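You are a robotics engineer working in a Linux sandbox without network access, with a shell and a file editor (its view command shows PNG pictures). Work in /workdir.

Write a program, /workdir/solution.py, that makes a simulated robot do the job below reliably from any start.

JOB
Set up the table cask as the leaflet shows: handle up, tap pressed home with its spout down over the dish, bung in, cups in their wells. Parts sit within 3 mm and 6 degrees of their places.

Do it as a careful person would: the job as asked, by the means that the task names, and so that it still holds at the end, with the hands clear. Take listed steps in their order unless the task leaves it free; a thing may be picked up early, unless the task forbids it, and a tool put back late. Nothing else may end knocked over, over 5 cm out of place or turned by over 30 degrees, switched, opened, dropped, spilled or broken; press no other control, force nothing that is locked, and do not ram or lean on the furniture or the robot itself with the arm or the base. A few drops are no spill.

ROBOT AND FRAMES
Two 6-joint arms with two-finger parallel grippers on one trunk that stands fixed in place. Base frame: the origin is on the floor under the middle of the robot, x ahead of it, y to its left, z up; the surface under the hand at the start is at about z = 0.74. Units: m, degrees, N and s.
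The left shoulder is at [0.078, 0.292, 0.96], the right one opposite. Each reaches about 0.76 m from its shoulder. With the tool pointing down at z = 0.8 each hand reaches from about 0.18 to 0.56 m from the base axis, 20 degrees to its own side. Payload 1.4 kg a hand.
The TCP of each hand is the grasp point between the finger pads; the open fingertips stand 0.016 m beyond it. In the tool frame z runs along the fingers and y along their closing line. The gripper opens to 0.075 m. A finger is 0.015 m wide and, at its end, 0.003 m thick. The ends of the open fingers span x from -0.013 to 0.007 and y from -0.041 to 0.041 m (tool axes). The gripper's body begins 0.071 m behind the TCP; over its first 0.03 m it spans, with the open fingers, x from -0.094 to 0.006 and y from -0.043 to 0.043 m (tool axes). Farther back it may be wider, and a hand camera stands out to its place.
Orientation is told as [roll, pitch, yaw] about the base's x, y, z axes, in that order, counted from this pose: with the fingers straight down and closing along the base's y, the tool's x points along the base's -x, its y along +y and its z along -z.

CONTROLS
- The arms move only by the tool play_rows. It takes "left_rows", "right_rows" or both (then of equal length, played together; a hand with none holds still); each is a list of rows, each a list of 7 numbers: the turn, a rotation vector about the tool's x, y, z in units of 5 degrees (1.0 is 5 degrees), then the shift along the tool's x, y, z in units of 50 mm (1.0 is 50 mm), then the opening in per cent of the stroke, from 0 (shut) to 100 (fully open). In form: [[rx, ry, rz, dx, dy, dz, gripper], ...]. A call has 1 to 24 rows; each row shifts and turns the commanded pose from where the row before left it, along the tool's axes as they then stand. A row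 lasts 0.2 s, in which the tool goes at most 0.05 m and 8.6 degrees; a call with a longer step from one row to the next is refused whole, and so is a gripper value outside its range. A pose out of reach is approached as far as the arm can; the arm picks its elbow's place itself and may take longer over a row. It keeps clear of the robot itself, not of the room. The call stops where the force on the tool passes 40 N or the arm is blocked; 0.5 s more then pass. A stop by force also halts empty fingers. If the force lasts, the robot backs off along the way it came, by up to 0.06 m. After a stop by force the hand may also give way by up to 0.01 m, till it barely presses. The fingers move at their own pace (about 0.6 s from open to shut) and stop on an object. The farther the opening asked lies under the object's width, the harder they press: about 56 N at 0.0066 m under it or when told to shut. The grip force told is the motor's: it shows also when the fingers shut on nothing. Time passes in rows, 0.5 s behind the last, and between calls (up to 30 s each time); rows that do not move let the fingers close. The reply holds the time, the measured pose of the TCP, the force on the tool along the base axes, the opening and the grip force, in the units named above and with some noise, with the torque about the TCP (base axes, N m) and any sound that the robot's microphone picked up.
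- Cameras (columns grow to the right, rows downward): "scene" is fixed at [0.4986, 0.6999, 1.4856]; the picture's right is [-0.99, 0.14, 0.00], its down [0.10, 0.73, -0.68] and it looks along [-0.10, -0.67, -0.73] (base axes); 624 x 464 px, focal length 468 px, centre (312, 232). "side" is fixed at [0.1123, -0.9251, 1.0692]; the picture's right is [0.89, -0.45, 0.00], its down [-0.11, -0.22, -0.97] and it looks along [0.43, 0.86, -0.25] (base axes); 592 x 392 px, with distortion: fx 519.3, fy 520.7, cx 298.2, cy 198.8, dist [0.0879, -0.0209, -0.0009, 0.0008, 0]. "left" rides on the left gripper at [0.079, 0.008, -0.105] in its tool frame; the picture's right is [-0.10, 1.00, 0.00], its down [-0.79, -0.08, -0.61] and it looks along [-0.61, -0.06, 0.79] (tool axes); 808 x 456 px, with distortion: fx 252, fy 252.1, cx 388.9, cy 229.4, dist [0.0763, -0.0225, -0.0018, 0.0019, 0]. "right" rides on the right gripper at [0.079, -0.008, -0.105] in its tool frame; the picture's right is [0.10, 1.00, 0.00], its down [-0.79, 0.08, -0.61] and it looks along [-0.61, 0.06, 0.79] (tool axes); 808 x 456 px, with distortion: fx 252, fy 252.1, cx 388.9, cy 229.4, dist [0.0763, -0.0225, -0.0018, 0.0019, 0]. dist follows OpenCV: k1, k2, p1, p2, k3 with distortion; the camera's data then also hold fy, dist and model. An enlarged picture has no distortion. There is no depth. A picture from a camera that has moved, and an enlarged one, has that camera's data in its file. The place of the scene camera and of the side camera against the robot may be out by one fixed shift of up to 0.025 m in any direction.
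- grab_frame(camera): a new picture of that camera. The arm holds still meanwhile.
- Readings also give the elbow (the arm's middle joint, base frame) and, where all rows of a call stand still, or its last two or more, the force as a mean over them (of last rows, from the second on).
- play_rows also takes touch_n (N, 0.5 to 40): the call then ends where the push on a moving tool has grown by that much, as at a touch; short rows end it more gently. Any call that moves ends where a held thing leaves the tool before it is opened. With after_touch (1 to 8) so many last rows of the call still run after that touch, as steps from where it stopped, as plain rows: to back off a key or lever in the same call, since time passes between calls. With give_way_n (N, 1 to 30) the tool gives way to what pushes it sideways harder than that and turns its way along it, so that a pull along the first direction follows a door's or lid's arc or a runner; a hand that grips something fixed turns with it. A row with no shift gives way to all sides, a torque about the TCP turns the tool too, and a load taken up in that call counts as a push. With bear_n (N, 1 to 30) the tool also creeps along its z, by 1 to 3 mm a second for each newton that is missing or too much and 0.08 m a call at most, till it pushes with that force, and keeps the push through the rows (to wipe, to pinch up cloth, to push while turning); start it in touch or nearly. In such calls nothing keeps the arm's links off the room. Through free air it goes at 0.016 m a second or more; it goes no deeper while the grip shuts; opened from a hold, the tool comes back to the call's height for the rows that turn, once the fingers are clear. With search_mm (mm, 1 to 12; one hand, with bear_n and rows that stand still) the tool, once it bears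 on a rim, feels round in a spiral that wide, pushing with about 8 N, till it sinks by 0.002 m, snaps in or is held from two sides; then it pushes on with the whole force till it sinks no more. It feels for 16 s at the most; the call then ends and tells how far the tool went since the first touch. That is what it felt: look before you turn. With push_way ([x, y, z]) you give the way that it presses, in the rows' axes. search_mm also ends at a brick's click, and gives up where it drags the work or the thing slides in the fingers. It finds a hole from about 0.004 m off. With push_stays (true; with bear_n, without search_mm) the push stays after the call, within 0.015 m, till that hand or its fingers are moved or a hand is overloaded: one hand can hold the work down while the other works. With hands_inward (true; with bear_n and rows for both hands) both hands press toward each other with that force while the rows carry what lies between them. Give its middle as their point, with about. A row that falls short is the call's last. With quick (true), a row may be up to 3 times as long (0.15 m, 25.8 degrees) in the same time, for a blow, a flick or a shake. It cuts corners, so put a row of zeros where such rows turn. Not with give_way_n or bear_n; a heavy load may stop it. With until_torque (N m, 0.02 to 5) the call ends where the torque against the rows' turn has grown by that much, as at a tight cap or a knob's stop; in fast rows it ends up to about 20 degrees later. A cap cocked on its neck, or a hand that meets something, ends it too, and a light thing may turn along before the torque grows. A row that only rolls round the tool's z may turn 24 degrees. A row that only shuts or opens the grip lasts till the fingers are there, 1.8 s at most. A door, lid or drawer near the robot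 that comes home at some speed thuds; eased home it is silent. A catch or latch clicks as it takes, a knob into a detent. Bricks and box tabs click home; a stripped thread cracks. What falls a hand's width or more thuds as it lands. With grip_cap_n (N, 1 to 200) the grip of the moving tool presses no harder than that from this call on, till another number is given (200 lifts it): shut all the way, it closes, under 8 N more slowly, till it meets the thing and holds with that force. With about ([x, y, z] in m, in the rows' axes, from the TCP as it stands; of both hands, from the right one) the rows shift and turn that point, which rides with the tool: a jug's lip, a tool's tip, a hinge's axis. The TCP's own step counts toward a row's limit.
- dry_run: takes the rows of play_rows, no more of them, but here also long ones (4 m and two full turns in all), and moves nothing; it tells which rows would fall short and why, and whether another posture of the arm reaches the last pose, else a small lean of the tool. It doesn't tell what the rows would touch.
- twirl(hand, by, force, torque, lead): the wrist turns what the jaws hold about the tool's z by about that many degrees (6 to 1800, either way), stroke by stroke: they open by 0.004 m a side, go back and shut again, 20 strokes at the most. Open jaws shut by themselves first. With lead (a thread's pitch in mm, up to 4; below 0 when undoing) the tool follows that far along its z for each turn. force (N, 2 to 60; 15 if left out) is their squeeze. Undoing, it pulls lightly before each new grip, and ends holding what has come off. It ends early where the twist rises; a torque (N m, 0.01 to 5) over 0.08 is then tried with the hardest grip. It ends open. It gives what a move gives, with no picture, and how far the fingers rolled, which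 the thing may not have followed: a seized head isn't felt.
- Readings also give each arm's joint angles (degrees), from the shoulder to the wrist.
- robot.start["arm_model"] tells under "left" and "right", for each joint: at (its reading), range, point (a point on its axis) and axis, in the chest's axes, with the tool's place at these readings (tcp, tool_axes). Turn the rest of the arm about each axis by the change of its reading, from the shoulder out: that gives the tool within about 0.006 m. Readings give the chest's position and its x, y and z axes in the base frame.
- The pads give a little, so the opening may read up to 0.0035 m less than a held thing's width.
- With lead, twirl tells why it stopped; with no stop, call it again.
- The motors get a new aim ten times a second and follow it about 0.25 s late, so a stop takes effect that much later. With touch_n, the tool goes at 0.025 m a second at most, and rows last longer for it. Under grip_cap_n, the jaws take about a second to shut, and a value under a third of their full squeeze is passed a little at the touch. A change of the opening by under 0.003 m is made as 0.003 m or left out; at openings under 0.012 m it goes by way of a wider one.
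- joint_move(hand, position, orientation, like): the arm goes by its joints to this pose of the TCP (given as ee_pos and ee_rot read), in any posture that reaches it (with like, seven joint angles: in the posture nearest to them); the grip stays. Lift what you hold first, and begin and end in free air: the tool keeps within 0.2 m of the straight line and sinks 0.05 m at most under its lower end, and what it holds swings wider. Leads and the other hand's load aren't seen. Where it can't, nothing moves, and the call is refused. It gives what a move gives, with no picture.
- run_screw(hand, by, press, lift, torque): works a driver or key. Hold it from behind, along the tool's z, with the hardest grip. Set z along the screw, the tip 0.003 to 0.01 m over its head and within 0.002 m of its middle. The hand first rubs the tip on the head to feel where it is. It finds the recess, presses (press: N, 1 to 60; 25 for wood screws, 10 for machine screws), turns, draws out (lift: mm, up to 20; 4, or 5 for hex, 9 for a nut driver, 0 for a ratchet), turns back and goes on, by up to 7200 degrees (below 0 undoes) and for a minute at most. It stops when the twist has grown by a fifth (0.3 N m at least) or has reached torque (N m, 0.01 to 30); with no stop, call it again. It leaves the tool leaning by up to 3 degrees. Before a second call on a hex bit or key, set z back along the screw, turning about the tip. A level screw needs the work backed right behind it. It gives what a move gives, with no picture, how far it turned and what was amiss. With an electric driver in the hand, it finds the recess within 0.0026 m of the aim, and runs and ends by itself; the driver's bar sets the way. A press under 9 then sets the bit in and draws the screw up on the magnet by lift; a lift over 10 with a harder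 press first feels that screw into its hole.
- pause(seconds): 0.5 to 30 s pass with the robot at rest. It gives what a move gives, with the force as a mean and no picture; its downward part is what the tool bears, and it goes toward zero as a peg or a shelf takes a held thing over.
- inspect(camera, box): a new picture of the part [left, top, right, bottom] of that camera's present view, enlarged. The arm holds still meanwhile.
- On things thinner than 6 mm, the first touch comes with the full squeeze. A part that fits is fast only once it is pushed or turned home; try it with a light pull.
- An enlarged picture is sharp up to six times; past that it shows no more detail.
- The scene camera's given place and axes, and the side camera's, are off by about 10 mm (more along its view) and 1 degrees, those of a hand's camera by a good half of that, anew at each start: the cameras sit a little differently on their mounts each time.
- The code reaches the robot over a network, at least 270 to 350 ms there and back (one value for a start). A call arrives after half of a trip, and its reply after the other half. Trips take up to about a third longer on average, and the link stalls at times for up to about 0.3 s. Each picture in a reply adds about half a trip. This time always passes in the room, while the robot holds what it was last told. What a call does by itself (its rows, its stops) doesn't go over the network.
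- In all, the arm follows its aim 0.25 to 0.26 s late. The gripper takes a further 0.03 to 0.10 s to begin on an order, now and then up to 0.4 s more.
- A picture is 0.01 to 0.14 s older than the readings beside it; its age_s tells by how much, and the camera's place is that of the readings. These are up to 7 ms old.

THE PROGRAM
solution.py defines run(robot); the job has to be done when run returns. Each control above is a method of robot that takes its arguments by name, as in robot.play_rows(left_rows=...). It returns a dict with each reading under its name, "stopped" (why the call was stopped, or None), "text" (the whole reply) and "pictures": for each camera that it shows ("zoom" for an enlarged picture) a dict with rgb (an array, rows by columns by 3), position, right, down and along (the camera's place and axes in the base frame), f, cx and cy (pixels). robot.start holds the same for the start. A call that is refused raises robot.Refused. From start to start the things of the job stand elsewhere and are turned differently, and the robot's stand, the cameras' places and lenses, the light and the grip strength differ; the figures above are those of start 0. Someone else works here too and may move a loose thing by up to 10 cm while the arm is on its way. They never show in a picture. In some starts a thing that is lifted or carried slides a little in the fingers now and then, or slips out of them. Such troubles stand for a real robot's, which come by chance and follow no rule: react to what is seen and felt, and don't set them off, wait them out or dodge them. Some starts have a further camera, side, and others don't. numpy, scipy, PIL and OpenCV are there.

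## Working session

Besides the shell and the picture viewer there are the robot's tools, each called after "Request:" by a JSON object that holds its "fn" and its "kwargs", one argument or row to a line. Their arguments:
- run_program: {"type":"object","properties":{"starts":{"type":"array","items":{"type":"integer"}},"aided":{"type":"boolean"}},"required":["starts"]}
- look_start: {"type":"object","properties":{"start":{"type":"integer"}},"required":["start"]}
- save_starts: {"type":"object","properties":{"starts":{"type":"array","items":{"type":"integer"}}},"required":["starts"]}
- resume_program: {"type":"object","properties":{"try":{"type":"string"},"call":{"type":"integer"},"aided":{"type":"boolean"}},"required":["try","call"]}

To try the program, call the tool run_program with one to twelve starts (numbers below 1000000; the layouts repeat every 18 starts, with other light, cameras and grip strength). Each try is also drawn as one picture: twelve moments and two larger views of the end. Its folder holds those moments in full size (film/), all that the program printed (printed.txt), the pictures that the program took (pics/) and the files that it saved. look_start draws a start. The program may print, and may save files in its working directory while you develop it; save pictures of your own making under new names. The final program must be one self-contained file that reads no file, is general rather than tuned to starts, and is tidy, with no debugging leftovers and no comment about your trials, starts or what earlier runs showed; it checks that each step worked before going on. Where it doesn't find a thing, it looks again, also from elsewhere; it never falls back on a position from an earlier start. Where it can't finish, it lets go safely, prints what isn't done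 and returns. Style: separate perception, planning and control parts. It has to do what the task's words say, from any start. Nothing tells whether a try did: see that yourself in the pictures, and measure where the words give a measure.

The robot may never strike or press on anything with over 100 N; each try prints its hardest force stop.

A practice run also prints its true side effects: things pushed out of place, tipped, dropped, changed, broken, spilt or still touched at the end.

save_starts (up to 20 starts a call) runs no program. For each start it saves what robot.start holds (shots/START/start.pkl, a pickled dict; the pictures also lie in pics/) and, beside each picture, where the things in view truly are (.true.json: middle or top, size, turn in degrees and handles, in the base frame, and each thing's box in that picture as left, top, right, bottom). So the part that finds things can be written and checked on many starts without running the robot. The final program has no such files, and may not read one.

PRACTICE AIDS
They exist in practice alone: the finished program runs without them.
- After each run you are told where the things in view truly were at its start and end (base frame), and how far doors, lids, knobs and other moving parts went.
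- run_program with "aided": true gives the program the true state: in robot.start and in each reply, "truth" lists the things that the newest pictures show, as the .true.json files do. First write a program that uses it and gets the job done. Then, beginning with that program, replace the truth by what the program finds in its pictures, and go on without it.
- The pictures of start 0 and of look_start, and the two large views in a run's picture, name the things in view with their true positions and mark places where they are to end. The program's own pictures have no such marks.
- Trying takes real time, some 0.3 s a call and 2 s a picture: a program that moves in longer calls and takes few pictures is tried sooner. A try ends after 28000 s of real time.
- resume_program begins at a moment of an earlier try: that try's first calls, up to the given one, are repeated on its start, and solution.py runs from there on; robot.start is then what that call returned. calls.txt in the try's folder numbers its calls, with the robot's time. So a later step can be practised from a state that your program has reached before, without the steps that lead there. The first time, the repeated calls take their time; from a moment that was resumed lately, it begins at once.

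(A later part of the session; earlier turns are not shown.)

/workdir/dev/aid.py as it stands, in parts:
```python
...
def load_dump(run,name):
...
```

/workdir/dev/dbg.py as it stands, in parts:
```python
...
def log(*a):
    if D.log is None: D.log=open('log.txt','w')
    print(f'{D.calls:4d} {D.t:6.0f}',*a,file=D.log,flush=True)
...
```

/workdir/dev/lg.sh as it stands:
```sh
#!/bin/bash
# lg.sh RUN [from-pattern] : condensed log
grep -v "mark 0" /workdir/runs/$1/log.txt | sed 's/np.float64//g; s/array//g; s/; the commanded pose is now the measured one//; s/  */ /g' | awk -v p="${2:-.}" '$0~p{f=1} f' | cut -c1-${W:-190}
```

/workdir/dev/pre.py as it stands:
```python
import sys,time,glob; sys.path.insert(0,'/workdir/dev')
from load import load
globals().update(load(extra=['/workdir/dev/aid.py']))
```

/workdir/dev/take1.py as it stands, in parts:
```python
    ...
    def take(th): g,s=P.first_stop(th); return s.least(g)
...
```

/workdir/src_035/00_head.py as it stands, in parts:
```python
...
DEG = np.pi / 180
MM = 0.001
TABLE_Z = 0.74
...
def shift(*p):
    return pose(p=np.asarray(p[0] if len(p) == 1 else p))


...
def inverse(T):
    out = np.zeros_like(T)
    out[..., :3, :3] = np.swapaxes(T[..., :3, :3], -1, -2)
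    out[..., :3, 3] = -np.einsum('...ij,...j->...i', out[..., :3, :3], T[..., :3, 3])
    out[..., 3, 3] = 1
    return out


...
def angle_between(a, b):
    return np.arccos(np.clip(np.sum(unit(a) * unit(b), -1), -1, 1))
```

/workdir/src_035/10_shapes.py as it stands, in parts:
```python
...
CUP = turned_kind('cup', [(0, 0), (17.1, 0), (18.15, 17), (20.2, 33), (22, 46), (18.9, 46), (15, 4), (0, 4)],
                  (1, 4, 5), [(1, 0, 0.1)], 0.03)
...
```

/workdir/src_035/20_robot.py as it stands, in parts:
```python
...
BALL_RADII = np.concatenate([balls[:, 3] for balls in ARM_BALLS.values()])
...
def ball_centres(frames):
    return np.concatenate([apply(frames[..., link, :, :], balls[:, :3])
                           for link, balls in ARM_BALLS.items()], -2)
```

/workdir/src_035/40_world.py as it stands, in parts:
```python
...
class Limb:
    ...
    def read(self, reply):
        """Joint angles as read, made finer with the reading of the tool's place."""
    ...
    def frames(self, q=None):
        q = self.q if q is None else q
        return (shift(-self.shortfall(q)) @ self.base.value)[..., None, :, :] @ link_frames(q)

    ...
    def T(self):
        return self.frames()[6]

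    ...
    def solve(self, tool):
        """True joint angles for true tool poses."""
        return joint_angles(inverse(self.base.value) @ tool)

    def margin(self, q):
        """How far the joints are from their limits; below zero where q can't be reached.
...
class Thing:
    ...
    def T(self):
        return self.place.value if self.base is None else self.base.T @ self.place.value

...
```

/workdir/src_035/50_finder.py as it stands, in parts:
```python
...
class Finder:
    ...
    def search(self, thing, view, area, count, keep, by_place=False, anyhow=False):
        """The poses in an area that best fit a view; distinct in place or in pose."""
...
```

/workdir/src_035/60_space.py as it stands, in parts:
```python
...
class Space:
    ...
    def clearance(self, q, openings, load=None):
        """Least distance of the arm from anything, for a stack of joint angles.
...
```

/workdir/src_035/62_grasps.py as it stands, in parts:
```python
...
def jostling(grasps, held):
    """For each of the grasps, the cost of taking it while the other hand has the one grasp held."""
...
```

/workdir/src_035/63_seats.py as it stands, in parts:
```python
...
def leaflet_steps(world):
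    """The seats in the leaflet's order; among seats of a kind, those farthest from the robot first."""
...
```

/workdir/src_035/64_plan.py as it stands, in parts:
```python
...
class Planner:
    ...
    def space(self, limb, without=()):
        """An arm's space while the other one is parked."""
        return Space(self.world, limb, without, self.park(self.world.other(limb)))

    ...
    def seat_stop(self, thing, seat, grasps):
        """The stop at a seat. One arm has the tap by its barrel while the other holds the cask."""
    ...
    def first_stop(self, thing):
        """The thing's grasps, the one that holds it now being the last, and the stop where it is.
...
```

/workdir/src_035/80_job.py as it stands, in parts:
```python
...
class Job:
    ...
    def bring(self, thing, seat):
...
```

```bash
cd /workdir; cat src/62_grasps.py
```

```text
# ======================================================================================
# Planning: grasps, and the moves that bring a thing to its seat
# ======================================================================================

JAW_ROOM = 8 * MM
BACK_OFF = 50 * MM
LIFT = 36 * MM


class Grasps:
    """Ways to hold a thing: poses of the tool in the thing's frame, widths of the jaws, costs,
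    and the torques that they bear well."""

    def __init__(self, tools, widths, costs, holds):
        self.tools, self.widths = np.asarray(tools), np.asarray(widths)
        self.costs, self.holds = (np.broadcast_to(a, self.widths.shape) for a in (costs, holds))
        self.openings = np.minimum(self.widths + 2 * JAW_ROOM, STROKE)

    def __add__(self, other):
        return Grasps(*(np.concatenate([a, b]) for a, b in zip(self.arrays(), other.arrays())))

    def __getitem__(self, index):
        return Grasps(*(a[index] for a in self.arrays()))

    def arrays(self):
        return self.tools, self.widths, self.costs, self.holds


def pinches(kind, point, across, widths, depth, best, cost, hold=0.2):
    """Grasps that close along across on a point, which lies depth beyond the TCP.

    All lengths are in millimetres. best is the direction that the fingers should rather point in.
    A grasp costs more if a small miss would bring the fingers onto another part of the thing.
    """
    tilts = np.arange(-180, 180, 9) * DEG
    pad = at(min(0, 0.45 * depth - 5), 0, depth)
    flips = spin(Z, np.array([0] if kind.round else [0, np.pi]))
    square = frame(best - across * (across @ best), across, np.array(point) * MM)
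    tools = (square @ spin(Y, tilts)[:, None] @ flips @ inverse(pad)).reshape(-1, 4, 4)
    gap = body_gap(kind.solids, np.eye(4))
    found = np.full(len(tools), np.nan)
    for width in np.arange(widths[-1], widths[0] - 0.1, -1) * MM:
        found[hand_gap(gap, tools, width) > -0.6 * MM] = width
    costs = cost + 0.5 * np.repeat(tilts, len(flips)) ** 2
    grasps = Grasps(tools, found, costs, hold)[np.isfinite(found)]
    snags = -np.min([hand_gap(gap, grasps.tools @ at(*miss), grasps.widths)
                     for miss in ((2.5, 0, 0), (-2.5, 0, 0), (0, 0, 2))], 0)
    grasps.costs = grasps.costs + np.maximum(snags / MM - 0.9, 0)
    return grasps[hand_gap(gap, grasps.tools, grasps.openings) > 1.6 * MM]


def about_z(degrees):
    return turn(Z * degrees * DEG) @ X


@functools.cache
def cask_holds():
    """Grasps by which a hand holds the seated cask against the tap."""
    rows = [((0, y, 32), turn(Y * a * DEG) @ X, [24], 11, -Y, (y - 56) / 5)
            for y in (57, 59, 61) for a in range(0, 180, 15)]
    rows += [((0, 82, z), about_z(a), [15.6], 4, turn(Z * a * DEG) @ -Y, 5 + abs(a) / 30 + (z - 78) / 10)
             for z in (78, 86) for a in (-45, -30, -15, 0, 15, 30, 45)]
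    return functools.reduce(Grasps.__add__, (pinches(CASK, *row) for row in rows))


@functools.cache
def rolled_cask_grasps():
    """Grasps from beside the handle, for a cask that has rolled over."""
    rows = [((0, 82, 84), about_z(a), [15.6], 9, turn(Z * a * DEG) @ -Y, abs(a) / 25)
            for a in (*range(-120, -44, 15), *range(45, 121, 15))]
    return functools.reduce(Grasps.__add__, (pinches(CASK, *row) for row in rows))


@functools.cache
def tow_grasps(kind):
    """Grasps by which a hand slides the plinth, or the rack by one of its saddles."""
    if kind is SADDLE:
        rows = [((x, 0, z), turn(X * a * DEG) @ Y, [12, 22], 7, -Z, abs(a) / 3 + x / 50)
                for x, z in ((0, 36), (26, 44)) for a in range(-20, 21, 5)]
        return functools.reduce(Grasps.__add__, (pinches(SADDLE, *row) for row in rows))
    walls = [((np.sign(x) * 123, y), X, 1) for x, y in CUP_WELLS] + [((0, -103.7), Y, 0)]
    tools = [at(*point, PLINTH_TOP - 7.5) @ frame(-Z, side * across) @ spin(Y, tilt * DEG) @ at(-1, 0, -15)
             for point, across, _ in walls for side in (1, -1) for tilt in (-20, -10, 0, 10, 20)]
    return Grasps(tools, np.full(len(tools), 13.5 * MM), np.repeat([wall[2] for wall in walls], 10), 1)


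def off_the_key(grasps):
    """The tap's grasps, those on its barrel dearer where a miss would shut the jaws on the key's ends."""
    key = body_gap(TAP.solids[-1:], np.eye(4))
    room = np.min([hand_gap(key, grasps.tools @ at(x, 0, 1), grasps.widths) for x in np.linspace(-3, 3, 5)], 0)
    on_barrel = abs(grasps.widths - 18 * MM) < 1 * MM
    return Grasps(grasps.tools, grasps.widths, grasps.costs + on_barrel * np.maximum(2 - 0.7 * room / MM, 0),
                  grasps.holds)


@functools.cache
def grasps_of(kind):
    rows = {
        SADDLE: [((x, 0, z), Y, [12], depth, -Z, cost) for x, z, depth, cost in (
            (0, 33, 4, 0), (26, 41, 4, 0.3), (41, 58, 4, 0.8), (45, 65, 9, 1.5))]
        + [((0, 0, 17), Z, [54], depth, Y, cost) for depth, cost in ((10, 3), (13, 4.5))],
        CASK: [((0, 82, z), about_z(a), [15.6], 4, turn(Z * a * DEG) @ -(Y + Z), abs(a) / 40 + (z - 80) / 40)
               for z in (82, 92, 102) for a in (-30, -15, 0, 15, 30)]
        + [((0, -20, z), about_z(a), [24], 11, -Z, (z - 146) / 3 + 3 * about_z(a)[0] ** 2, 0.05)
           for z in (146, 147.5, 149) for a in range(0, 180, 15)],
        TAP: [((0, 0, z), about_z(a), [18], depth, -Z, depth / 8)
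              for z in (10, 13) for depth in (7, 9.5) for a in (30, 45, 60, 80, 100, 120, 135, 150)]
        + [((0, y, 34), about_z(a), [18], depth, -Z, abs(a) / 30 - y / 8)
           for y, depth in ((0, 6), (0, 9), (-3, 8)) for a in (-30, -15, 0, 15, 30)]
        + [((x, 19, 28), Z, [4.3], 11, -Y, 0.5) for x in (-8, 0, 8)]
        + [((0, 0, 37), about_z(a), [18], 11, -Z, 3) for a in (80, 100)]
        + [((0, -0.6, 28), about_z(a), [47, 49], 11, -Z, 14) for a in (80, 90, 100)]
        + [((0, 0, 14.5), Z, [51], 9, -Y, 1.5)],
        DISH: [((0, 0, 18), X, [48], 10, -Z, 0), ((0, 0, 11), X, [48], 7, -Z, 0.5)],
        CUP: [((0, 0, z), X, [40, 45], depth, -Z, cost) for z, depth, cost in ((40, 3, 0), (42, 8, 0.3), (43, 11, 1.5))],
        BUNG: [((0, 0, z), X, [22], depth, -Z, cost) for z, depth, cost in ((23, 9, 0), (24.5, 11, 1))]
        + [((0, 0, 5), X, [12.5], 11, Z, 1)],
    }[kind]
    grasps = functools.reduce(Grasps.__add__, (pinches(kind, *row) for row in rows))
    return off_the_key(grasps) if kind is TAP else grasps


def clear_of(grasps, thing, riders):
    """The grasps of a thing that keep off what it bears."""
    for rider in riders:
        gap = body_gap(rider.kind.solids, inverse(thing.T) @ rider.T)
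        grasps = grasps[hand_gap(gap, grasps.tools, grasps.openings) > 3 * MM]
    return grasps


def jostling(grasps, held):
    """For each of the grasps, the cost of taking it while the other hand has the one grasp held."""
    fingers = body_gap(finger_solids(round(held.widths / MM), round(held.openings / MM)), held.tools)
    centres, radii = ARM_BALLS[6][:, :3], ARM_BALLS[6][:, 3] + ARM_ROOM
    apart = norm(apply(grasps.tools, centres)[:, :, None] - apply(held.tools, centres)) - radii[:, None] - radii
    gaps = np.minimum(hand_gap(fingers, grasps.tools, grasps.openings), apart.min((1, 2)))
    return np.where(gaps > 1.2 * MM, 8 * MM / np.maximum(gaps, 1.2 * MM), 50)


def askew(space, thing, grasps, rng, count=20000):
    """The grasps, turned a little, that best fit into an arm's space; each round varies the best of the last.

    The thing turns to suit as the jaws shut.
    """
    kind, grasps = thing.kind, grasps[rng.integers(len(grasps.costs), size=count)]
    square = thing.T @ kind.same[rng.integers(len(kind.same), size=count)] @ grasps.tools @ shift(PAD)
    changes = rng.uniform(-1, 1, (count, 4)) * rng.uniform(0.2, 1, (count, 4))
    for jolt in (0.4, 0.25, 0.12, 0):
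        leans = turn(changes[:, :3] * 28 * DEG)
        tools = shift(abs(changes[:, 3:]) * 1.5 * MM * Z) @ square @ pose(leans) @ shift(-PAD)
        off = np.arccos(leans[:, 1, 1]) / (24 * DEG)
        turned = Grasps(inverse(thing.T) @ tools, grasps.widths + 5 * MM * off, grasps.costs + 1 + 8 * off, grasps.holds)
        q = space.limb.solve(tools)
        margins = space.limb.margin(q)
        k = np.flatnonzero((margins > -4 * DEG) & (tools[:, 2, 2] < -0.2))
        gaps = np.minimum(space.clearance(q[k], turned.openings[k]),
                          hand_gap(body_gap(kind.solids, thing.T), tools[k], turned.openings[k]))
        lack = np.maximum(2 - gaps / MM, 0) + 2 * np.maximum(0.5 - margins[k] / DEG, 0)
        k = k[np.argsort(turned.costs[k] + effort(q[k], np.maximum(margins[k], 0), gaps) + 3 * lack)]
        k = k[distinct(tools[k], np.eye(3) * 0.1, (0.5 + 3 * jolt) * 10 * MM, 40)]
        if not jolt or not len(k):
            return turned[k]
        k = np.repeat(k, 50)
        grasps, square, changes = grasps[k], square[k], changes[k]
        jolts = jolt * rng.normal(size=changes.shape) * (np.arange(len(k)) % 50 > 0)[:, None]
        changes = np.clip(changes + jolts, -1, 1)


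def effort(q, margins, gaps):
    """The cost of working at joint angles so near to their limits and to other things."""
    return (10 / (1 + margins / (2 * DEG)) + 0.4 * np.sum(q[:, 3:] ** 2 * [0.3, 1, 0.3], 1)
            + 8 * MM / np.maximum(gaps, 1.2 * MM))


def tips_over(kind, T, grasp):
    """Whether this is the upright cask held by its handle, which would swing in the jaws if lifted."""
    return (kind is CASK and T[2, 2] > 0.9) & (grasp[..., 1, 3] > 45 * MM)


def dangles(kind, T, grasp):
    """Whether this is the cask held by its tap boss, which bears it only while it hangs upright."""
    return (kind is CASK and T[2, 2] < 0.9) & (grasp[..., 1, 3] < 10 * MM)


def tipping_poses():
    """Poses, from its upright one, of the cask that is tipped over on the table and then lifted."""
    turns = at(0, 0, 70) @ spin(X, np.linspace(9, 72, 8) * DEG) @ at(0, 0, -70)
    poses = shift(np.outer(2 * MM - apply(turns, CASK.points)[..., 2].min(1), Z)) @ turns
    return np.r_[poses, [shift(Z * LIFT) @ poses[-1]]]


TIPPING = tipping_poses()


def rate(space, tools, openings, costs, least=1.2 * MM, own_gap=None):
    """The costs, raised to those of having the tool at these poses with more than the least gaps."""
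    costs, openings, least = (np.array(np.broadcast_to(a, len(tools)), float) for a in (costs, openings, least))
    k = np.flatnonzero(np.isfinite(costs))
    q = space.limb.solve(tools[k])
    margins = space.limb.margin(q)
    costs[k[margins <= 0]] = np.inf
    k, q, margins = k[margins > 0], q[margins > 0], margins[margins > 0]
    if len(k):
        gaps = space.clearance(q, openings[k])
        if own_gap:
            gaps = np.minimum(gaps, hand_gap(own_gap, tools[k], openings[k]))
        costs[k] = np.maximum(costs[k], np.where(gaps > least[k], effort(q, margins, gaps), np.inf))
    return costs


class Stations:
    """For each grasp, the best way for one arm to take or leave a thing at the pose T.

    The thing comes and goes along up. The open hand comes and goes along ways. costs are infinite
    where there is no way. held is the grasp that the arm has already, which may come closer to things.
    """

    def __init__(self, space, kind, T, grasps, up=Z, held=None, lift=LIFT):
        def each(values):
            return np.tile(values, len(kind.same))

        count = len(grasps.costs)
        tools = ((T @ kind.same)[:, None] @ grasps.tools).reshape(-1, 4, 4)
        openings, widths = each(grasps.openings), each(grasps.widths)
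        least = each(np.where(np.arange(count) == held, -0.5 * MM, 1.2 * MM))
        costs = rate(space, tools, openings, each(np.where(dangles(kind, T, grasps.tools), np.inf, 0)), least)
        for share in (1, 0.5):
            costs = rate(space, shift(up * lift * share) @ tools, widths, costs, least)
        levers = norm((apply(T, kind.middle) - tools[:, :3, 3])[:, :2])
        tipped = each(tips_over(kind, T, grasps.tools))
        if tipped.any():
            if space.solid_gap(T @ TIPPING[2::2], kind.points).min() < 6 * MM:
                costs[tipped] = np.inf
            for tilted in T @ TIPPING[2::2]:
                costs[tipped] = rate(space, tilted @ grasps.tools[tipped], widths[tipped], costs[tipped], least[tipped])
            levers[tipped] = 0
        ways = np.zeros((len(tools), 3))
        best = np.full(len(tools), np.inf)
        for rise in (0, 1, 9):
            way = unit(rise * Z - tools[:, :3, 2])
            tried = np.where(costs + 0.1 * rise ** 0.5 < best - 0.2, costs + 0.1 * rise ** 0.5, np.inf)
            for share in (1, 0.5, 0.25):
                tried = rate(space, shift(way * BACK_OFF * share) @ tools, openings, tried, least,
                             body_gap(kind.solids, T))
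            ways[tried < best], best = way[tried < best], np.minimum(tried, best)
        best += (levers * kind.mass * norm(GRAVITY) / each(grasps.holds)) ** 2
        pick = best.reshape(-1, count).argmin(0) * count + np.arange(count)
        self.tools, self.ways, self.costs = tools[pick], ways[pick], best[pick]
```

```bash
cd /workdir; cat > /tmp/a84.py <<'E'
exec(open('/workdir/dev/pre.py').read())
np.set_printoptions(precision=3,suppress=True,linewidth=170)
for name in ('w0688','w0720'):
    w,d=load_dump('037_start84',name)
    pl=Planner(w); seats=leaflet_steps(w); seat=[s for s in seats if s.kind is CUP][1]
    limb=[l for l in w.limbs if l.held][0]; cup=limb.held
    print(name,'cup tilt',np.degrees(angle_between(cup.T[:3,2],Z)),'grasp',inverse(cup.place.value)[:3,2:].T, 'q',limb.q/DEG)
    grasps,first=pl.first_stop(cup)
    st=pl.seat_stop(cup,seat,grasps)
    for l in w.limbs:
        c=st.bring[l].costs+grasps.costs; print(l.name,'seat best',c.min(),'held',c[-1], 'n',np.isfinite(c).sum(), 'take here',(first.take[l].costs+grasps.costs).min())
    print('n grasps',len(grasps.costs)); 
    k=len(grasps.costs)-1
    j=jostling(grasps,grasps[k]); print('jostling',np.sort(j)[:10])
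    tools=(shift(seat.up*seat.loose)@seat.T@CUP.same)@grasps.tools[k]
    q=limb.solve(tools); m=limb.margin(q); sp=pl.space(limb,[cup]); ok=m>0
    print('clear',(sp.clearance(q[ok],grasps.widths[k])/MM).round(1))
    print('lowest ball',((ball_centres(limb.frames(q[ok]))[...,2]-BALL_RADII).min(1)-TABLE_Z)/MM)
E
OMP_NUM_THREADS=1 python /tmp/a84.py; sed -n 1,110p src/60_space.py
```

```text
w0688 cup tilt 0.22218549011747704 grasp [[ 0.005 -0.879 -0.476]
 [ 0.     0.004  0.037]] q [ 31.645  38.696 105.788 -24.851   1.844   2.132]
left seat best 2.7518896026830006 held 2.7518896026830006 n 19 take here inf
right seat best 1.4849547976112307 held 1.4849547976112307 n 33 take here 0.0
n grasps 121
jostling [50. 50. 50. 50. 50. 50. 50. 50. 50. 50.]
clear [-33.8 -27.6 -22.4 -23.2 -17.3 -10.8 -10.7 -10.6  -8.4   2.2  15.1  15.1  15.   15.   14.9  14.9  14.8  14.8  14.7  14.6  14.6  14.5  14.4  14.4]
lowest ball [17.117 17.147 17.171 17.188 17.199 17.202 17.199 17.189 17.173 17.149 17.12  17.084 17.043 16.996 16.945 16.89  16.832 16.771 16.707 16.642 16.576 16.51  16.445 16.382]
w0720 cup tilt 0.5115518581249483 grasp [[-0.001 -0.934 -0.356]
 [ 0.     0.003  0.037]] q [ 31.875  39.864 112.923 -40.972   2.032   1.446]
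left seat best 3.3738702114438133 held inf n 18 take here inf
right seat best 2.0585544373599785 held inf n 32 take here 0.0
n grasps 121
jostling [50. 50. 50. 50. 50. 50. 50. 50. 50. 50.]
clear [-36.8 -27.3 -24.2 -20.1 -17.4 -17.4 -17.3 -17.2 -13.5  -4.9  -4.9  -4.9  -5.   -5.   -5.   -5.1  -5.1  -5.2  -5.2  -5.3  -5.3  -5.4  -5.5  -5.5]
lowest ball [-2.996 -2.961 -2.932 -2.908 -2.89  -2.877 -2.871 -2.871 -2.878 -2.89  -2.908 -2.932 -2.962 -2.997 -3.036 -3.081 -3.128 -3.18  -3.234 -3.29  -3.348 -3.407 -3.466 -3.525]


# ======================================================================================
# Planning: free space and routes through it
# ======================================================================================

FAR = 35 * MM
ARM_ROOM = 4 * MM
TRAVEL_ROOM = 30 * MM
TABLE_GRAZE = 2 * MM
BATCH = 600


def solid_gap(solids, poses, points, radii=0):
    """Least distance, up to FAR, of some solids from points or balls given in each of the poses."""
    gaps = np.full(len(poses), FAR)
    radii = np.broadcast_to(radii, len(points))
    middle = points.mean(0)
    centres = poses[:, :3, :3] @ middle + poses[:, :3, 3]
    reach = (norm(points - middle) + radii).max() + FAR
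    for solid in solids:
        within = np.flatnonzero(solid.box_distance(centres) < reach)
        for first in range(0, len(within), BATCH):
            near = within[first:first + BATCH]
            moved = apply(poses[near].astype(np.float32), points.astype(np.float32))
            distance = solid.box_distance(moved) - radii
            close = distance < np.minimum(gaps[near], FAR)[:, None]
            distance[close] = solid.distance(moved[close]) - np.broadcast_to(radii, close.shape)[close]
            gaps[near] = np.minimum(gaps[near], distance.min(1))
    return gaps


def hand_gap(gap, tools, openings):
    """Least distance of the fingers and the hand's body from what the function gap measures."""
    jaw = np.multiply.outer(openings, Y / 2)
    body = ARM_BALLS[6]
    return np.min([gap(tools, body[:, :3], body[:, 3] + ARM_ROOM)]
                  + [gap(tools @ shift(side * jaw), points) for side, points in FINGER_POINTS.items()], 0)


def body_gap(solids, T):
    """The function that measures distances from some solids at the pose T."""
    return lambda poses, *balls: solid_gap(solids, inverse(T) @ poses, *balls)


@functools.cache
def finger_solids(*openings):
    """Solids that cover the fingers at all of these openings, given in millimetres."""
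    return [Solid([np.split(finger_mesh(opening * MM, part).triangles, 2)[side] for opening in openings])
            for part in (FINGER[1:4], FINGER[3:]) for side in (0, 1)]


class Space:
    """What one arm may run into: the table, the things, the trunk, itself and the other arm.

    other_q and jaws, if given, stand for the other arm's joint angles and for its openings.
    """

    def __init__(self, world, limb, without=(), other_q=None, jaws=None):
        self.limb = limb
        other = world.other(limb)
        frames = other.frames(other_q)
        jaws = np.round(np.array(jaws or [other.opening]) / MM)
        self.gaps = [body_gap(finger_solids(*jaws), frames[6]), body_gap(TRUNK.solids, np.eye(4))]
        self.gaps += [body_gap(thing.kind.solids, thing.T) for thing in world.known()
                      if not any(map(thing.goes_with, (limb, *without)))]
        self.other = ball_centres(frames)

    def solid_gap(self, poses, points, radii=0):
        return np.min([gap(poses, points, radii) for gap in self.gaps], 0)

    def gap(self, poses, points, radii=0):
        heights = poses[:, 2, :3] @ points.T + poses[:, 2, 3:] - radii
        gaps = np.minimum(heights.min(1) - TABLE_Z + TABLE_GRAZE, self.solid_gap(poses, points, radii))
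        reach = (norm(points) + radii).max() + BALL_RADII + FAR
        near = norm(poses[:, None, :3, 3] - self.other) < reach
        for j in np.flatnonzero(near.any(0)):
            k = near[:, j]
            centres = np.einsum('nij,ni->nj', poses[k, :3, :3], self.other[j] - poses[k, :3, 3])
            apart = cdist(centres, points) - radii - BALL_RADII[j] - ARM_ROOM
            gaps[k] = np.minimum(gaps[k], apart.min(1))
        return gaps

    def clearance(self, q, openings, load=None):
        """Least distance of the arm from anything, for a stack of joint angles.

        load are the points, in the tool's frame, of what the hand carries.
        """
        if len(q) > BATCH:
            halves = zip(np.array_split(q, 2), np.array_split(np.broadcast_to(openings, len(q)), 2))
            return np.concatenate([self.clearance(*half, load) for half in halves])
        frames = self.limb.frames(q)
        gaps = [hand_gap(self.gap, frames[:, 6], openings)]
        for link in (2, 3, 4):
            balls = ARM_BALLS[link]
            gaps.append(self.gap(frames[:, link], balls[:, :3], balls[:, 3] + ARM_ROOM))
        centres = ball_centres(frames)
        hand, upper = BALL_LINKS == 6, BALL_LINKS < 3
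        apart = norm(centres[:, hand, None] - centres[:, None, upper])
        gaps.append(4 * (apart - BALL_RADII[hand, None] - BALL_RADII[upper]).min((1, 2)))
        if load is not None:
            gaps.append(self.gap(frames[:, 6], load))
        return np.min(gaps, 0)


def within_reach(limb, q, thing, distance):
    """For a stack of joint angles, whether the hand could meet a thing shifted level by up to distance."""
    frames = limb.frames(q)
    centres = np.concatenate([ball_centres(frames), frames[:, 6:, :3, 3]], 1)
    radii = np.r_[BALL_RADII, FINGERTIP] + 6 * MM
```

```bash
cd /workdir; cat > dev/seatstat.py <<'E'
import glob,re,sys,numpy as np,collections
rows=collections.defaultdict(list)
for f in sorted(sum((glob.glob(f'/workdir/runs/{r}_start*/log.txt') for r in sys.argv[1:]),[])):
    kind=None; tilt=None; first=None; pushes=[]
    def flush():
        global pushes
        if pushes: rows[kind].append((tilt,pushes[0],pushes[-1],len(pushes),f.split('/')[-2],call))
        pushes=[]
    for l in open(f):
        m=re.search(r'FILL (\w+)',l)
        if m: flush(); kind=m.group(1)
        if ' plan (' in l:
            flush(); v=[float(x) for x in re.findall(r'-?\d+\.?\d*',l.split('array')[-1].split(')')[0])]; tilt=round(np.degrees(np.arctan2(np.hypot(v[0],v[1]),-v[2])))
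        if 'line_up' in l: flush()
        if 'pushed' in l:
            call=int(l.split()[0]); pushes.append([float(x) for x in re.findall(r'-?\d+\.?\d*',l.split('[')[1].split(']')[0])][2])
    flush()
for k,v in rows.items():
    if k in('tap','cask'): continue
    lim={'saddle':3.8,'bung':4}.get(k,4.8)
    print(k,len(v),'entries; failed:',[(t,b,r[4:],c) for t,a,b,n,r,c in v if b>lim-(3 if k in('cup','dish') else 2 if k=='saddle' else 0)+(0)][:40])
    print('   tilts',sorted(collections.Counter(10*round(t/10) for t,*_ in v).items()))
E
python dev/seatstat.py 033 034 035 037
```

```text
saddle 122 entries; failed: [(61, 2.5, 'start42', 215), (61, 11.4, 'start85', 285)]
   tilts [(20, 6), (30, 15), (40, 36), (50, 24), (60, 26), (70, 13), (80, 1), (120, 1)]
dish 54 entries; failed: [(37, 2.0, 'start30', 224), (37, 2.8, 'start48', 248), (30, 2.4, 'start56', 221), (17, 1.8, 'start57', 213), (35, 1.9, 'start59', 307), (13, 2.7, 'start62', 287), (22, 2.0, 'start63', 206), (0, 9.0, 'start64', 233), (0, 8.0, 'start64', 260), (0, 7.5, 'start64', 278), (0, 3.6, 'start64', 293), (0, 8.7, 'start64', 333), (35, 2.2, 'start66', 238), (29, 3.3, 'start68', 237), (36, 2.6, 'start70', 240), (29, 3.8, 'start71', 227), (25, 2.1, 'start74', 360), (35, 2.9, 'start77', 461), (18, 4.4, 'start78', 251), (22, 2.3, 'start80', 269), (18, 1.8, 'start81', 197), (17, 2.2, 'start87', 222), (30, 3.4, 'start88', 240), (30, 2.7, 'start90', 247)]
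   tilts [(0, 14), (10, 3), (20, 20), (30, 7), (40, 9), (60, 1)]
bung 44 entries; failed: []
   tilts [(20, 2), (30, 3), (40, 10), (50, 18), (60, 11)]
cup 198 entries; failed: [(38, 5.6, 'start42', 683), (46, 2.0, 'start42', 713), (53, 5.9, 'start49', 572), (25, 7.3, 'start62', 886), (25, 7.4, 'start62', 898), (61, 3.0, 'start82', 787), (53, 6.0, 'start84', 675), (61, 6.4, 'start84', 709), (46, 12.3, 'start86', 778), (46, 2.5, 'start88', 639), (53, 7.2, 'start89', 578), (37, 11.3, 'start92', 675)]
   tilts [(20, 7), (30, 3), (40, 62), (50, 86), (60, 38), (70, 2)]
```

```bash
cd /workdir; W=175 dev/lg.sh 037_start85 "FILL cask" | grep -v "identify.*None\|line_up\|settle" | head -150
```

```text
 408 956 FILL cask [0.611 0.013 0.864]
 408 956 plan ('right', 'T', (22.6), 24, ([ 5., -11., 151.]), ([-0.5, -0.9, -0.2])) 14s
 430 1016 track cask main 0.95 ['scene', 'side', 'right'] [ 1. -1.2 -0.1 -0.5 0.9 -7.1]
 430 1016 picked None 22.0 [ 0.7 -1. 1. -7.2 0.9 -1. ]
 430 1016 plan ('right', 'T', (10.9), 24, ([ 4., -11., 150.]), ([-0.4, -0.9, -0.2])) 1s
 435 1030 track cask main 0.94 ['scene', 'side', 'right'] [-4.4 -4.4 -3.4 -1.5 0.4 -0.2]
 435 1030 TROUBLE the cask has slid in the fingers @ ['bring', 'put_down', 'check_grip']
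 437 1034 TRUTH table cask [0.294 0.303 0.838] off [ -7. -11. 0.]
 439 1034 FILL cask [0.611 0.012 0.865]
 439 1034 plan ('right', 'T', (10.9), 24, ([ 4., -11., 151.]), ([-0.4, -0.9, -0.2])) 6s
 451 1058 put down cask table [-1.1 -0.6 -0.2 0.3 -0.1 0. ]
 451 1058 plan ('left', '', (4.0), 16, ([ 0., 80., 87.]), ([-0. , -0.3, -1. ])) 2s
 478 1129 track cask main 0.94 ['scene', 'side', 'left'] [ -5.3 10. -11.3 7.8 0.5 -4.2]
 478 1129 picked None 15.3 [-2. -0.4 -0.9 2. 7.6 -4.1]
 478 1129 plan ('left', '', (1.7), 17, ([ 0., 82., 87.]), ([ 0. , -0.4, -0.9])) 0s
 499 1189 pushed [-0.4 0.4 0.7 0. -0.2 -0.4] 
 511 1197 => 0.9 mm 0.3 deg [-0.7 0. 0.8 0. 0.1 -0.3]
 511 1197 FILL tap [0.458 0.025 0.845]
 511 1197 plan ('right', 'A', (27.3), 18, ([ 9., 2., 12.]), ([-1. , -0.2, 0.2])) 10s
 529 1259 STOPPED play_rows row 7 (right hand): the held thing left the tool
 530 1260 TROUBLE stopped in row 7 (right hand): the held thing left the tool @ ['glide', 'follow', 'play']
 566 1327 identify left tap [0.311 0.008] -> ('tap', ([0.31 , 0.007, 0.749]), -87, ([ 1. , 0.2, -0. ]))
 569 1345 FILL tap [0.458 0.024 0.845]
 569 1345 plan ('right', 'A', (27.0), 18, ([ 9., 2., 14.]), ([-1. , -0.2, -0. ])) 16s
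 584 1377 picked 17.5 16.6 [-0.5 0.1 1.7 -0. 0.2 -0.2]
 584 1377 plan ('right', 'A', (23.6), 19, ([ 8., 1., 13.]), ([-1. , -0.2, 0. ])) 1s
 588 1387 put down tap air [ 3.1 6. -0.5 0.5 -0.3 -0.4]
 588 1387 plan ('left', '', (15.5), 18, ([-0., -2., 42.]), ([ 0. , -0.3, -1. ])) 1s
 613 1456 track tap main 0.75 ['scene', 'side', 'left'] [ 0.9 -1.1 1.1 0.3 -0.1 -0.2]
 613 1456 picked 17.4 16.6 [-4.1 -0.1 0.5 0.5 0.1 -0.2]
 613 1456 plan ('left', '', (12.0), 19, ([ 0., 2., 40.]), ([ 0. , -0.3, -1. ])) 2s
 615 1469 STOPPED play_rows row 16 (left hand): the held thing left the tool
 615 1469 SOUND heard: thud
 616 1470 TROUBLE stopped in row 16 (left hand): the held thing left the tool @ ['go', 'follow', 'play']
 642 1525 identify left tap [0.21 0.473] -> ('tap', ([0.211, 0.475, 0.754]), 156, ([ 0. , -0.9, 0.4]))
 643 1534 FILL tap [0.458 0.024 0.845]
 643 1534 plan ('left', 'AA', (46.6), 18, ([-0., -9., 34.]), ([-0. , 1. , 0.2])) 26s
 662 1597 picked 17.7 16.8 [-1.2 -0.1 -0.4 -0.1 -0.5 0. ]
 662 1597 plan ('left', 'AA', (41.7), 19, ([-0., -9., 32.]), ([0. , 1. , 0.1])) 6s
 667 1612 put down tap air [-0. -1.7 -3.8 0.3 -0.5 -0.4]
 667 1612 plan ('right', 'A', (33.6), 4, ([-2., 30., 28.]), ([ 0.2, -1. , -0. ])) 3s
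 691 1672 picked 4.7 4.0 [-0.1 -0.1 -1.9 -0.4 1.2 -0. ]
 691 1672 plan ('right', 'A', (30.2), 6, ([-2., 32., 28.]), ([ 0.1, -1. , -0. ])) 2s
 696 1684 put down tap air [-1.7 -2.5 -4.2 0.6 0.1 -0.7]
 696 1684 plan ('left', '', (22.1), 18, ([-0., 0., 43.]), ([ 0. , -0.2, -1. ])) 3s
 719 1737 picked 17.3 16.6 [-0.3 -0. 0.3 0.2 -0. -0.8]
 719 1737 plan ('left', '', (12.5), 19, ([ 0., 1., 43.]), ([ 0. , -0.2, -1. ])) 2s
 725 1762 TRUTH brass tap [0.121 0.513 1.024] off [-11. -6. -1.]
 739 1794 track cask main 0.97 ['scene', 'side', 'right'] [-0.1 0.1 -4.3 -0.5 0.1 0.4]
 755 1838 helper right most 16 [ 0.1 0.9 -0.3] pusher 66
 759 1843 pushed [-0.1 -0. 1.7 0.1 -0.1 -0.4] cask [-1.2 -0.6 -0.6 -0.9 0.7 0.3] sad [0.1, 0.0]
 762 1851 pushed [-0. 0.1 1.5 -0.9 0.5 -0.5] cask [-1.1 0.1 -2.2 -0. 0.6 0.3] sad [0.8, 0.0]
 765 1858 pushed [-0.2 0.1 1.5 -1. 0.6 -0.4] cask [-1.2 0.7 -3.7 0.6 0.5 0.5] sad [3.7, 0.0]
 768 1865 pushed [-0.2 0.2 1.4 -0.4 0.6 0.1] cask [-0.9 1.1 -4.8 1. 0.4 0.3] sad [4.1, 0.2]
 771 1872 pushed [-0.2 0.3 1.3 -0.6 0.8 -0.1] cask [-0. 1.9 -7.5 1.4 0.1 0.3] sad [8.9, 3.3]
 774 1879 pushed [-0.4 0.3 1.3 -0.8 0.6 -0.6] cask [ 0.4 2.5 -10.4 1.9 -0.1 0.6] sad [9.4, 5.6]
 777 1886 pushed [-0.6 0.1 1.4 -1.2 0.8 -0. ] cask [ 0.1 3.3 -14. 2.6 -0.4 0.6] sad [9.7, 2.5]
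 780 1894 pushed [-0.3 -0.1 1.7 -2.4 0. -0.2] cask [ 0.9 4.8 -15.7 4. -0.7 0.4] sad [12.0, 1.6]
 783 1901 pushed [-0.2 0.1 1.5 -1.9 0.6 -0.2] cask [ 1.7 6.7 -20. 5. -1. 0.2] sad [13.2, 1.1]
 786 1908 pushed [-0.7 0.1 1.4 -1.5 0.3 0.5] cask [ 2.1 7.5 -24.5 5.4 -1.2 -0.6] sad [17.9, 0.8]
 786 1908 tap False at 34 N drift 23
 786 1908 TROUBLE the cask gives way @ ['fill', 'bring', 'run']
 790 1916 TRUTH cask saddle [0.594 0.008 0.798] off [ 0. -3. 2.]
 796 1925 FILL saddle [0.582 0.013 0.765]
 796 1925 FETCH cask [0.557 0.015 0.883]
 803 1954 TRUTH cask saddle [0.634 0.005 0.767] off [ 40. -6. -29.]
 803 1954 TRUTH table cask [0.561 0.008 0.859] off [ -1. -7. -24.]
 805 1954 track cask main 0.93 ['scene', 'side', 'right'] [ 5.9 -51.7 8.6 -22.7 -2.4 0.9]
 806 1954 TRUTH table cask [0.561 0.008 0.859] off [ 1. -5. 1.]
 807 1954 track saddle main 0 ['scene', 'side'] [ 0. 0. -0. 0. 0. 0.]
 807 1954 missed? soft None want 15.6 opening 31.5 [ 22.3 2. -86.7 -3.8 -24. 0.8]
 807 1954 TROUBLE the saddle is not where it was @ ['pick', 'grasp', 'see']
 817 1970 track saddle main 0 ['scene', 'side'] [-0. 0. 0. 0. 0. 0.]
 830 1979 TRUTH cask saddle [0.634 0.005 0.767] off [-4. -3. -2.]
 831 1979 identify scene saddle [0.621 0.008] -> ('saddle', ([0.637, 0.009, 0.768]), -91, ([-0. , -1. , -0.1]))
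 831 1979 FILL saddle [0.582 0.013 0.765]
 843 2038 TRUTH brass tap [0.271 0.449 0.749] off [ 2. -34. -16.]
 845 2038 track tap main 0 ['scene', 'side', 'left'] [0. 0. 0. 0. 0. 0.]
 848 2038 track tap main 0 ['scene', 'side', 'left'] [0. 0. 0. 0. 0. 0.]
 848 2038 TROUBLE the tap is not where it was @ ['empty_hands', 'put_down', 'see']
 854 2038 TRUTH brass tap [0.271 0.449 0.749] off [-7. -8. 2.]
 855 2038 identify scene tap [0.279 0.457] -> ('tap', ([0.279, 0.457, 0.748]), 4, ([-1. , 0.2, 0. ]))
 855 2038 FILL saddle [0.582 0.013 0.765]
 855 2038 plan None 5s
 855 2038 TROUBLE no way to bring the saddle @ ['attempt', 'fill', 'bring']
 855 2038 FILL saddle [0.582 0.013 0.765]
 855 2038 plan None 3s
 855 2038 TROUBLE no way to bring the saddle @ ['attempt', 'fill', 'bring']
 855 2038 FILL saddle [0.582 0.013 0.765]
 855 2038 plan None 4s
 855 2038 TROUBLE no way to bring the saddle @ ['attempt', 'fill', 'bring']
 855 2038 FILL saddle [0.499 0.02 0.765]
 861 2092 track saddle main 0.93 ['scene', 'side', 'left'] [ 0.5 0.5 1.4 -10.1 0.1 0.1]
 861 2092 plan None 5s
 861 2092 TROUBLE no way to bring the saddle @ ['attempt', 'fill', 'bring']
 861 2092 FILL saddle [0.499 0.02 0.765]
 866 2128 track saddle main 0.94 ['scene', 'side', 'left'] [ 0.5 0.5 1.4 -10. 0.1 0.1]
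 866 2128 plan None 6s
 866 2128 TROUBLE no way to bring the saddle @ ['attempt', 'fill', 'bring']
 866 2128 FILL saddle [0.498 0.02 0.765]
 871 2163 track saddle main 0.93 ['scene', 'side', 'left'] [ 0.5 0.5 1.4 -10. 0. 0.1]
 871 2163 plan None 6s
 871 2163 TROUBLE no way to bring the saddle @ ['attempt', 'fill', 'bring']
 871 2163 FILL saddle [0.498 0.019 0.765]
 876 2199 track saddle main 0.93 ['scene', 'side', 'left'] [ 0.5 0.5 1.4 -10. 0.1 0.1]
 876 2199 plan None 5s
 876 2199 TROUBLE no way to bring the saddle @ ['attempt', 'fill', 'bring']
 876 2199 FILL cup [0.563 0.113 0.754]
 876 2199 plan ('left', '', (3.6), 43, ([ 3., -4., 40.]), ([-0.4, 0.6, -0.7])) 2s
 885 2247 track cup main 0.8 ['left'] [-0. -0. -0. -0. 0. -0.]
 894 2261 picked 42.1 41.7 [-1.3 0.1 -0.3 0. -0.1 0.1]
 894 2261 plan ('left', '', (1.8), 44, ([ 2., -3., 41.]), ([-0.4, 0.6, -0.7])) 1s
 909 2306 pushed [ 0.3 -0.9 -0. -0.1 -0.1 0.1] 
 913 2314 => 0.5 mm 0.3 deg [ -0.9 -0.4 0.2 0.3 -0.1 -71.9]
 913 2314 FILL cup [ 0.548 -0.082 0.754]
 913 2314 plan ('right', '', (3.8), 43, ([-3., 4., 40.]), ([ 0.4, -0.6, -0.7])) 2s
 924 2346 lag right [-0.2 -1.4 -0.8 -3.5 0.6 0. ] path [[-2, 19, 139, -22, 21, 24], [-3, 22, 139, -23, 21, 23], [-3, 24, 139, -23, 21, 23], [-4, 25, 138, -23, 21, 22]] t: 2346
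 932 2374 missed? soft 45.2 want 43.0 opening 44.9 [-2. 2.2 -0.2 -0.2 -0.6 1.4]
 932 2374 TROUBLE the cup is not where it was @ ['bring', 'pick', 'grasp']
 938 2381 track cup main 0.73 ['scene', 'side', 'right'] [ 0.1 -0. 0.4 0.1 -0.2 0. ]
 948 2381 identify scene cup [ 0.44 -0.353] -> ('cup', ([ 0.443, -0.351, 0.761]), 161, ([-1. , -0.2, 0.1]))
 948 2381 FILL cup [ 0.55 -0.081 0.754]
 948 2381 plan ('right', '', (4.4), 43, ([-5., -1., 40.]), ([ 0.7, 0.1, -0.7])) 1s
 967 2440 STOPPED play_rows row 10 (right hand): the held thing left the tool
 968 2441 TROUBLE stopped in row 10 (right hand): the held thing left the tool @ ['glide', 'follow', 'play']
 981 2443 identify scene cup [ 0.437 -0.363] -> ('cup', ([ 0.439, -0.362, 0.766]), -151, ([0., 0., 1.]))
 981 2443 FILL cup [ 0.549 -0.082 0.754]
 981 2443 plan ('right', '', (3.6), 43, ([ 5., 0., 40.]), ([-0.7, -0.1, -0.7])) 2s
1005 2506 picked 42.3 42.0 [ 4. 0. -0.1 -0.7 0.3 0.2]
1005 2506 plan ('right', '', (1.6), 44, ([ 8., 1., 37.]), ([-0.7, -0.1, -0.7])) 1s
1026 2553 pushed [ 1. -0.1 0.4 -0.2 -0.3 0. ] 
1031 2561 => 0.4 mm 0.3 deg [ 0.3 -0.7 0.2 0.1 0.3 -60. ]
1031 2561 FILL cup [0.474 0.119 0.753]
1031 2561 plan ('right', '', (5.2), 43, ([ 3., -3., 39.]), ([-0.6, 0.5, -0.6])) 3s
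1048 2596 picked 42.6 42.0 [ 0. 0.2 0.7 0.2 -0.2 0.1]
1048 2596 plan ('right', '', (2.4), 44, ([ 3., -3., 38.]), ([-0.6, 0.5, -0.6])) 2s
1073 2663 pushed [ 0.2 -0.6 0.4 0.2 -0.2 -0. ] 
1078 2671 => 0.3 mm 0.3 deg [ -0.3 -0.7 -0.1 0.2 -0.3 -42. ]
1078 2671 FILL cup [ 0.459 -0.076 0.754]
1078 2671 plan ('right', '', (4.8), 43, ([ 3., -4., 41.]), ([-0.3, 0.4, -0.9])) 3s
1095 2704 picked 42.6 42.4 [ 1.5 0.2 0.1 -0.1 0.2 0.3]
1095 2704 plan ('right', '', (1.6), 44, ([ 3., -5., 40.]), ([-0.3, 0.4, -0.9])) 2s
1110 2734 pushed [ 0.3 -0.9 0.4 0.1 -0. -0.1] 
1115 2741 => 0.5 mm 0.1 deg [ 0.1 -0.8 0.3 0.1 -0.1 -0.1]
1193 2864 errors sad 56.3/94.7 sad 5.9/9.5 dis 0.5/0.2 cas 46.5/15.6 tap 280.2/115.8 bun 157.4/15.1 cup 0.4/0.1 cup 0.4/0.2 cup 0.4/0.1 cup 0.4/0.1 troubles 16 t 2864 real 477
```

```bash
cd /workdir; cat > dev/tapstat.py <<'E'
import glob,re,sys
out=[]
for f in sorted(sum((glob.glob(f'/workdir/runs/{r}_start*/log.txt') for r in sys.argv[1:]),[])):
    s=int(f.split('start')[1].split('/')[0]); last=''
    for l in open(f):
        if ' helper ' in l: h=re.sub(' +',' ',l.split('helper')[1].strip())
        if 'pushed' in l and 'sad' in l: last=l.split('sad')[1].strip()
        if re.search(r' tap (True|False)',l): out.append((s%18,s,h,l.split(' tap ')[1].strip(),last))
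for o in sorted(out): print(*o)
E
python dev/tapstat.py 029 033 034 035 037; grep -n "CASK_SEAT =\|TAP_SEAT =\|SADDLE_SEATS =\|BUNG_SEAT =" src/*.py; sed -n 1,143p src/10_shapes.py | grep -n "CASK = \|def cask\|def saddle" 
```

```text
0 72 left most 17 [-0. -1. -0.2] pusher 53 True at 31 N drift 8 [-0.3, 0.1]
0 90 left most 18 [ 0. -1. -0.2] pusher 54 True at 31 N drift 9 [10.1, 7.7]
1 73 left most 24 [ 0. -0.8 -0.6] pusher 77 True at 34 N drift 11 [8.8, 9.3]
1 91 left most 24 [ 0. -0.8 -0.6] pusher 77 True at 22 N drift 5 [0.2, 2.5]
2 38 left most 21 [ 0. -0.7 -0.7] pusher 73 True at 40 N drift 13 [-0.1, -0.2]
2 56 left most 17 [ 0. -0.9 -0.3] pusher 59 True at 25 N drift 3 [0.3, 0.6]
2 74 left most 21 [ 0. -0.7 -0.7] pusher 58 True at 37 N drift 12 [8.6, 8.6]
2 92 left most 22 [ 0. -0.7 -0.7] pusher 59 True at 19 N drift 1 [-0.0, 0.1]
3 57 left most 18 [ 0.1 -1. -0.1] pusher 34 True at 31 N drift 9 [6.0, -0.0]
3 93 left most 17 [ 0.2 -1. 0.2] pusher 44 True at 25 N drift 9 [0.0, 7.3]
4 40 left most 24 [ 0. -0.8 -0.6] pusher 51 True at 25 N drift 2 [0.4, 0.0]
4 58 left most 25 [ 0. -0.8 -0.6] pusher 29 True at 28 N drift 1 [0.6, 0.1]
4 76 left most 26 [ 0. -0.8 -0.6] pusher 58 True at 31 N drift 1 [0.2, 0.0]
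5 59 right most 24 [ 0.2 0.8 -0.6] pusher 67 True at 19 N drift 3 [1.3, 0.1]
5 77 right most 24 [ 0.2 0.8 -0.6] pusher 68 True at 28 N drift 1 [0.2, 1.4]
6 24 left most 17 [ 0.3 -0.9 -0.3] pusher 97 False at 12 N drift 4 [-0.2, 0.1]
6 24 left most 17 [ 0.3 -0.9 -0.3] pusher 98 False at 12 N drift 3 [-0.2, 0.1]
6 24 left most 22 [ 0.2 -0.7 -0.7] pusher 63 True at 37 N drift 3 [-0.2, 0.2]
6 42 left most 23 [ 0.2 -0.8 -0.6] pusher 65 True at 28 N drift 1 [0.3, 0.5]
6 60 left most 16 [ 0.3 -0.9 -0.3] pusher 57 True at 22 N drift 14 [0.2, 16.3]
6 78 left most 24 [ 0.2 -0.8 -0.6] pusher 64 True at 40 N drift 5 [0.3, 0.2]
7 25 right most 57 [ 0.5 0.5 -0.7] pusher 43 True at 25 N drift 2 [-2.0, -3.0]
7 43 right most 55 [ 0.5 0.5 -0.7] pusher 38 True at 28 N drift 1 [-0.3, 0.2]
7 61 right most 58 [ 0.5 0.5 -0.7] pusher 71 True at 25 N drift 2 [-6.3, -3.1]
7 79 right most 58 [ 0.5 0.5 -0.7] pusher 46 True at 19 N drift 5 [-7.0, -4.1]
8 26 right most 25 [-0. 0.8 -0.6] pusher 86 True at 25 N drift 1 [0.2, 0.1]
8 44 left most 17 [ 0. -1. -0.2] pusher 54 True at 31 N drift 11 [0.9, 10.4]
8 62 right most 24 [-0. 0.8 -0.6] pusher 28 True at 19 N drift 9 [0.2, 0.2]
8 80 right most 25 [-0. 0.8 -0.6] pusher 58 True at 34 N drift 4 [1.9, -0.2]
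9 27 right most 17 [ 0. 1. -0.2] pusher 55 True at 31 N drift 8 [5.1, 7.2]
9 45 left most 25 [-0. -0.8 -0.6] pusher 73 True at 28 N drift 1 [-0.0, -0.0]
9 63 right most 17 [-0. 1. -0.2] pusher 59 True at 22 N drift 5 [5.0, 0.0]
9 81 left most 25 [-0. -0.8 -0.6] pusher 75 True at 22 N drift 2 [0.1, 0.7]
10 28 right most 64 [ 0.5 0.5 -0.7] pusher 25 True at 28 N drift 10 [-6.2, -8.9]
10 64 right most 58 [ 0.5 0.5 -0.7] pusher 64 True at 28 N drift 2 [-0.4, -0.1]
10 82 right most 67 [ 0.5 0.5 -0.7] pusher 43 True at 22 N drift 8 [-5.0, -3.1]
11 29 right most 57 [ 0.4 0.7 -0.6] pusher 35 True at 22 N drift 1 [0.1, 0.1]
11 65 right most 55 [ 0.4 0.7 -0.6] pusher 34 True at 22 N drift 7 [4.1, -0.0]
11 83 right most 58 [ 0.4 0.7 -0.6] pusher 55 True at 25 N drift 3 [1.6, 1.7]
12 30 left most 15 [ 0.6 -0.2 -0.8] pusher 71 True at 28 N drift 14 [8.7, 4.6]
12 48 left most 15 [ 0.6 -0.2 -0.8] pusher 72 True at 19 N drift 6 [1.4, 3.6]
12 66 left most 15 [ 0.6 -0.2 -0.8] pusher 64 False at 34 N drift 26 [9.1, 8.7]
12 66 right most 17 [0.1 1. 0.2] pusher 47 True at 31 N drift 8 [8.4, 0.1]
12 84 left most 15 [ 0.5 -0.2 -0.8] pusher 53 True at 31 N drift 13 [-0.1, 5.4]
13 31 left most 23 [-0.1 -0.8 -0.6] pusher 28 True at 31 N drift 9 [7.3, -0.0]
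13 49 right most 17 [ 0.1 0.9 -0.3] pusher 55 True at 28 N drift 6 [4.4, 5.2]
13 67 right most 16 [ 0.1 1. -0.3] pusher 69 True at 25 N drift 15 [0.5, 1.0]
13 85 right most 16 [ 0.1 0.9 -0.3] pusher 66 False at 34 N drift 23 [17.9, 0.8]
14 32 left most 35 [ 0.4 -0.2 -0.9] pusher 75 True at 22 N drift 1 [0.0, -0.0]
14 68 left most 36 [ 0.4 -0.3 -0.9] pusher 74 True at 22 N drift 4 [-6.2, -0.3]
14 86 left most 36 [ 0.4 -0.3 -0.9] pusher 74 True at 22 N drift 2 [0.4, -10.7]
15 33 right most 35 [ 0.3 0.3 -0.9] pusher 101 True at 19 N drift 1 [0.1, 0.1]
15 69 right most 35 [ 0.3 0.3 -0.9] pusher 100 True at 25 N drift 11 [-0.2, 8.7]
15 87 right most 35 [ 0.3 0.3 -0.9] pusher 101 True at 22 N drift 1 [-2.6, 0.1]
16 34 left most 26 [-0.1 -0.8 -0.6] pusher 67 True at 25 N drift 4 [-0.0, 0.1]
16 52 left most 26 [-0.1 -0.8 -0.6] pusher 27 True at 31 N drift 3 [0.3, 0.3]
16 70 left most 26 [-0.1 -0.8 -0.6] pusher 38 True at 28 N drift 3 [0.1, 0.1]
16 88 left most 26 [-0.1 -0.8 -0.6] pusher 38 True at 31 N drift 5 [3.3, 0.0]
17 71 left most 37 [ 0.4 -0.3 -0.9] pusher 75 True at 19 N drift 2 [1.8, 0.3]
17 89 left most 36 [ 0.4 -0.3 -0.9] pusher 71 True at 19 N drift 1 [0.2, 0.4]
src/10_shapes.py:138:SADDLE_SEATS = [at(*slot, PLINTH_TOP) for slot in SLOTS]
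src/10_shapes.py:141:CASK_SEAT = at(0, 105, PLINTH_TOP + 100) @ spin(X, 90 * DEG)
src/10_shapes.py:142:TAP_SEAT = at(0, -20, 152)
src/10_shapes.py:143:BUNG_SEAT = at(0, 52, 32) @ spin(X, -90 * DEG)
58:def saddle_kind():
71:def cask_kind():
120:CASK = cask_kind()
```

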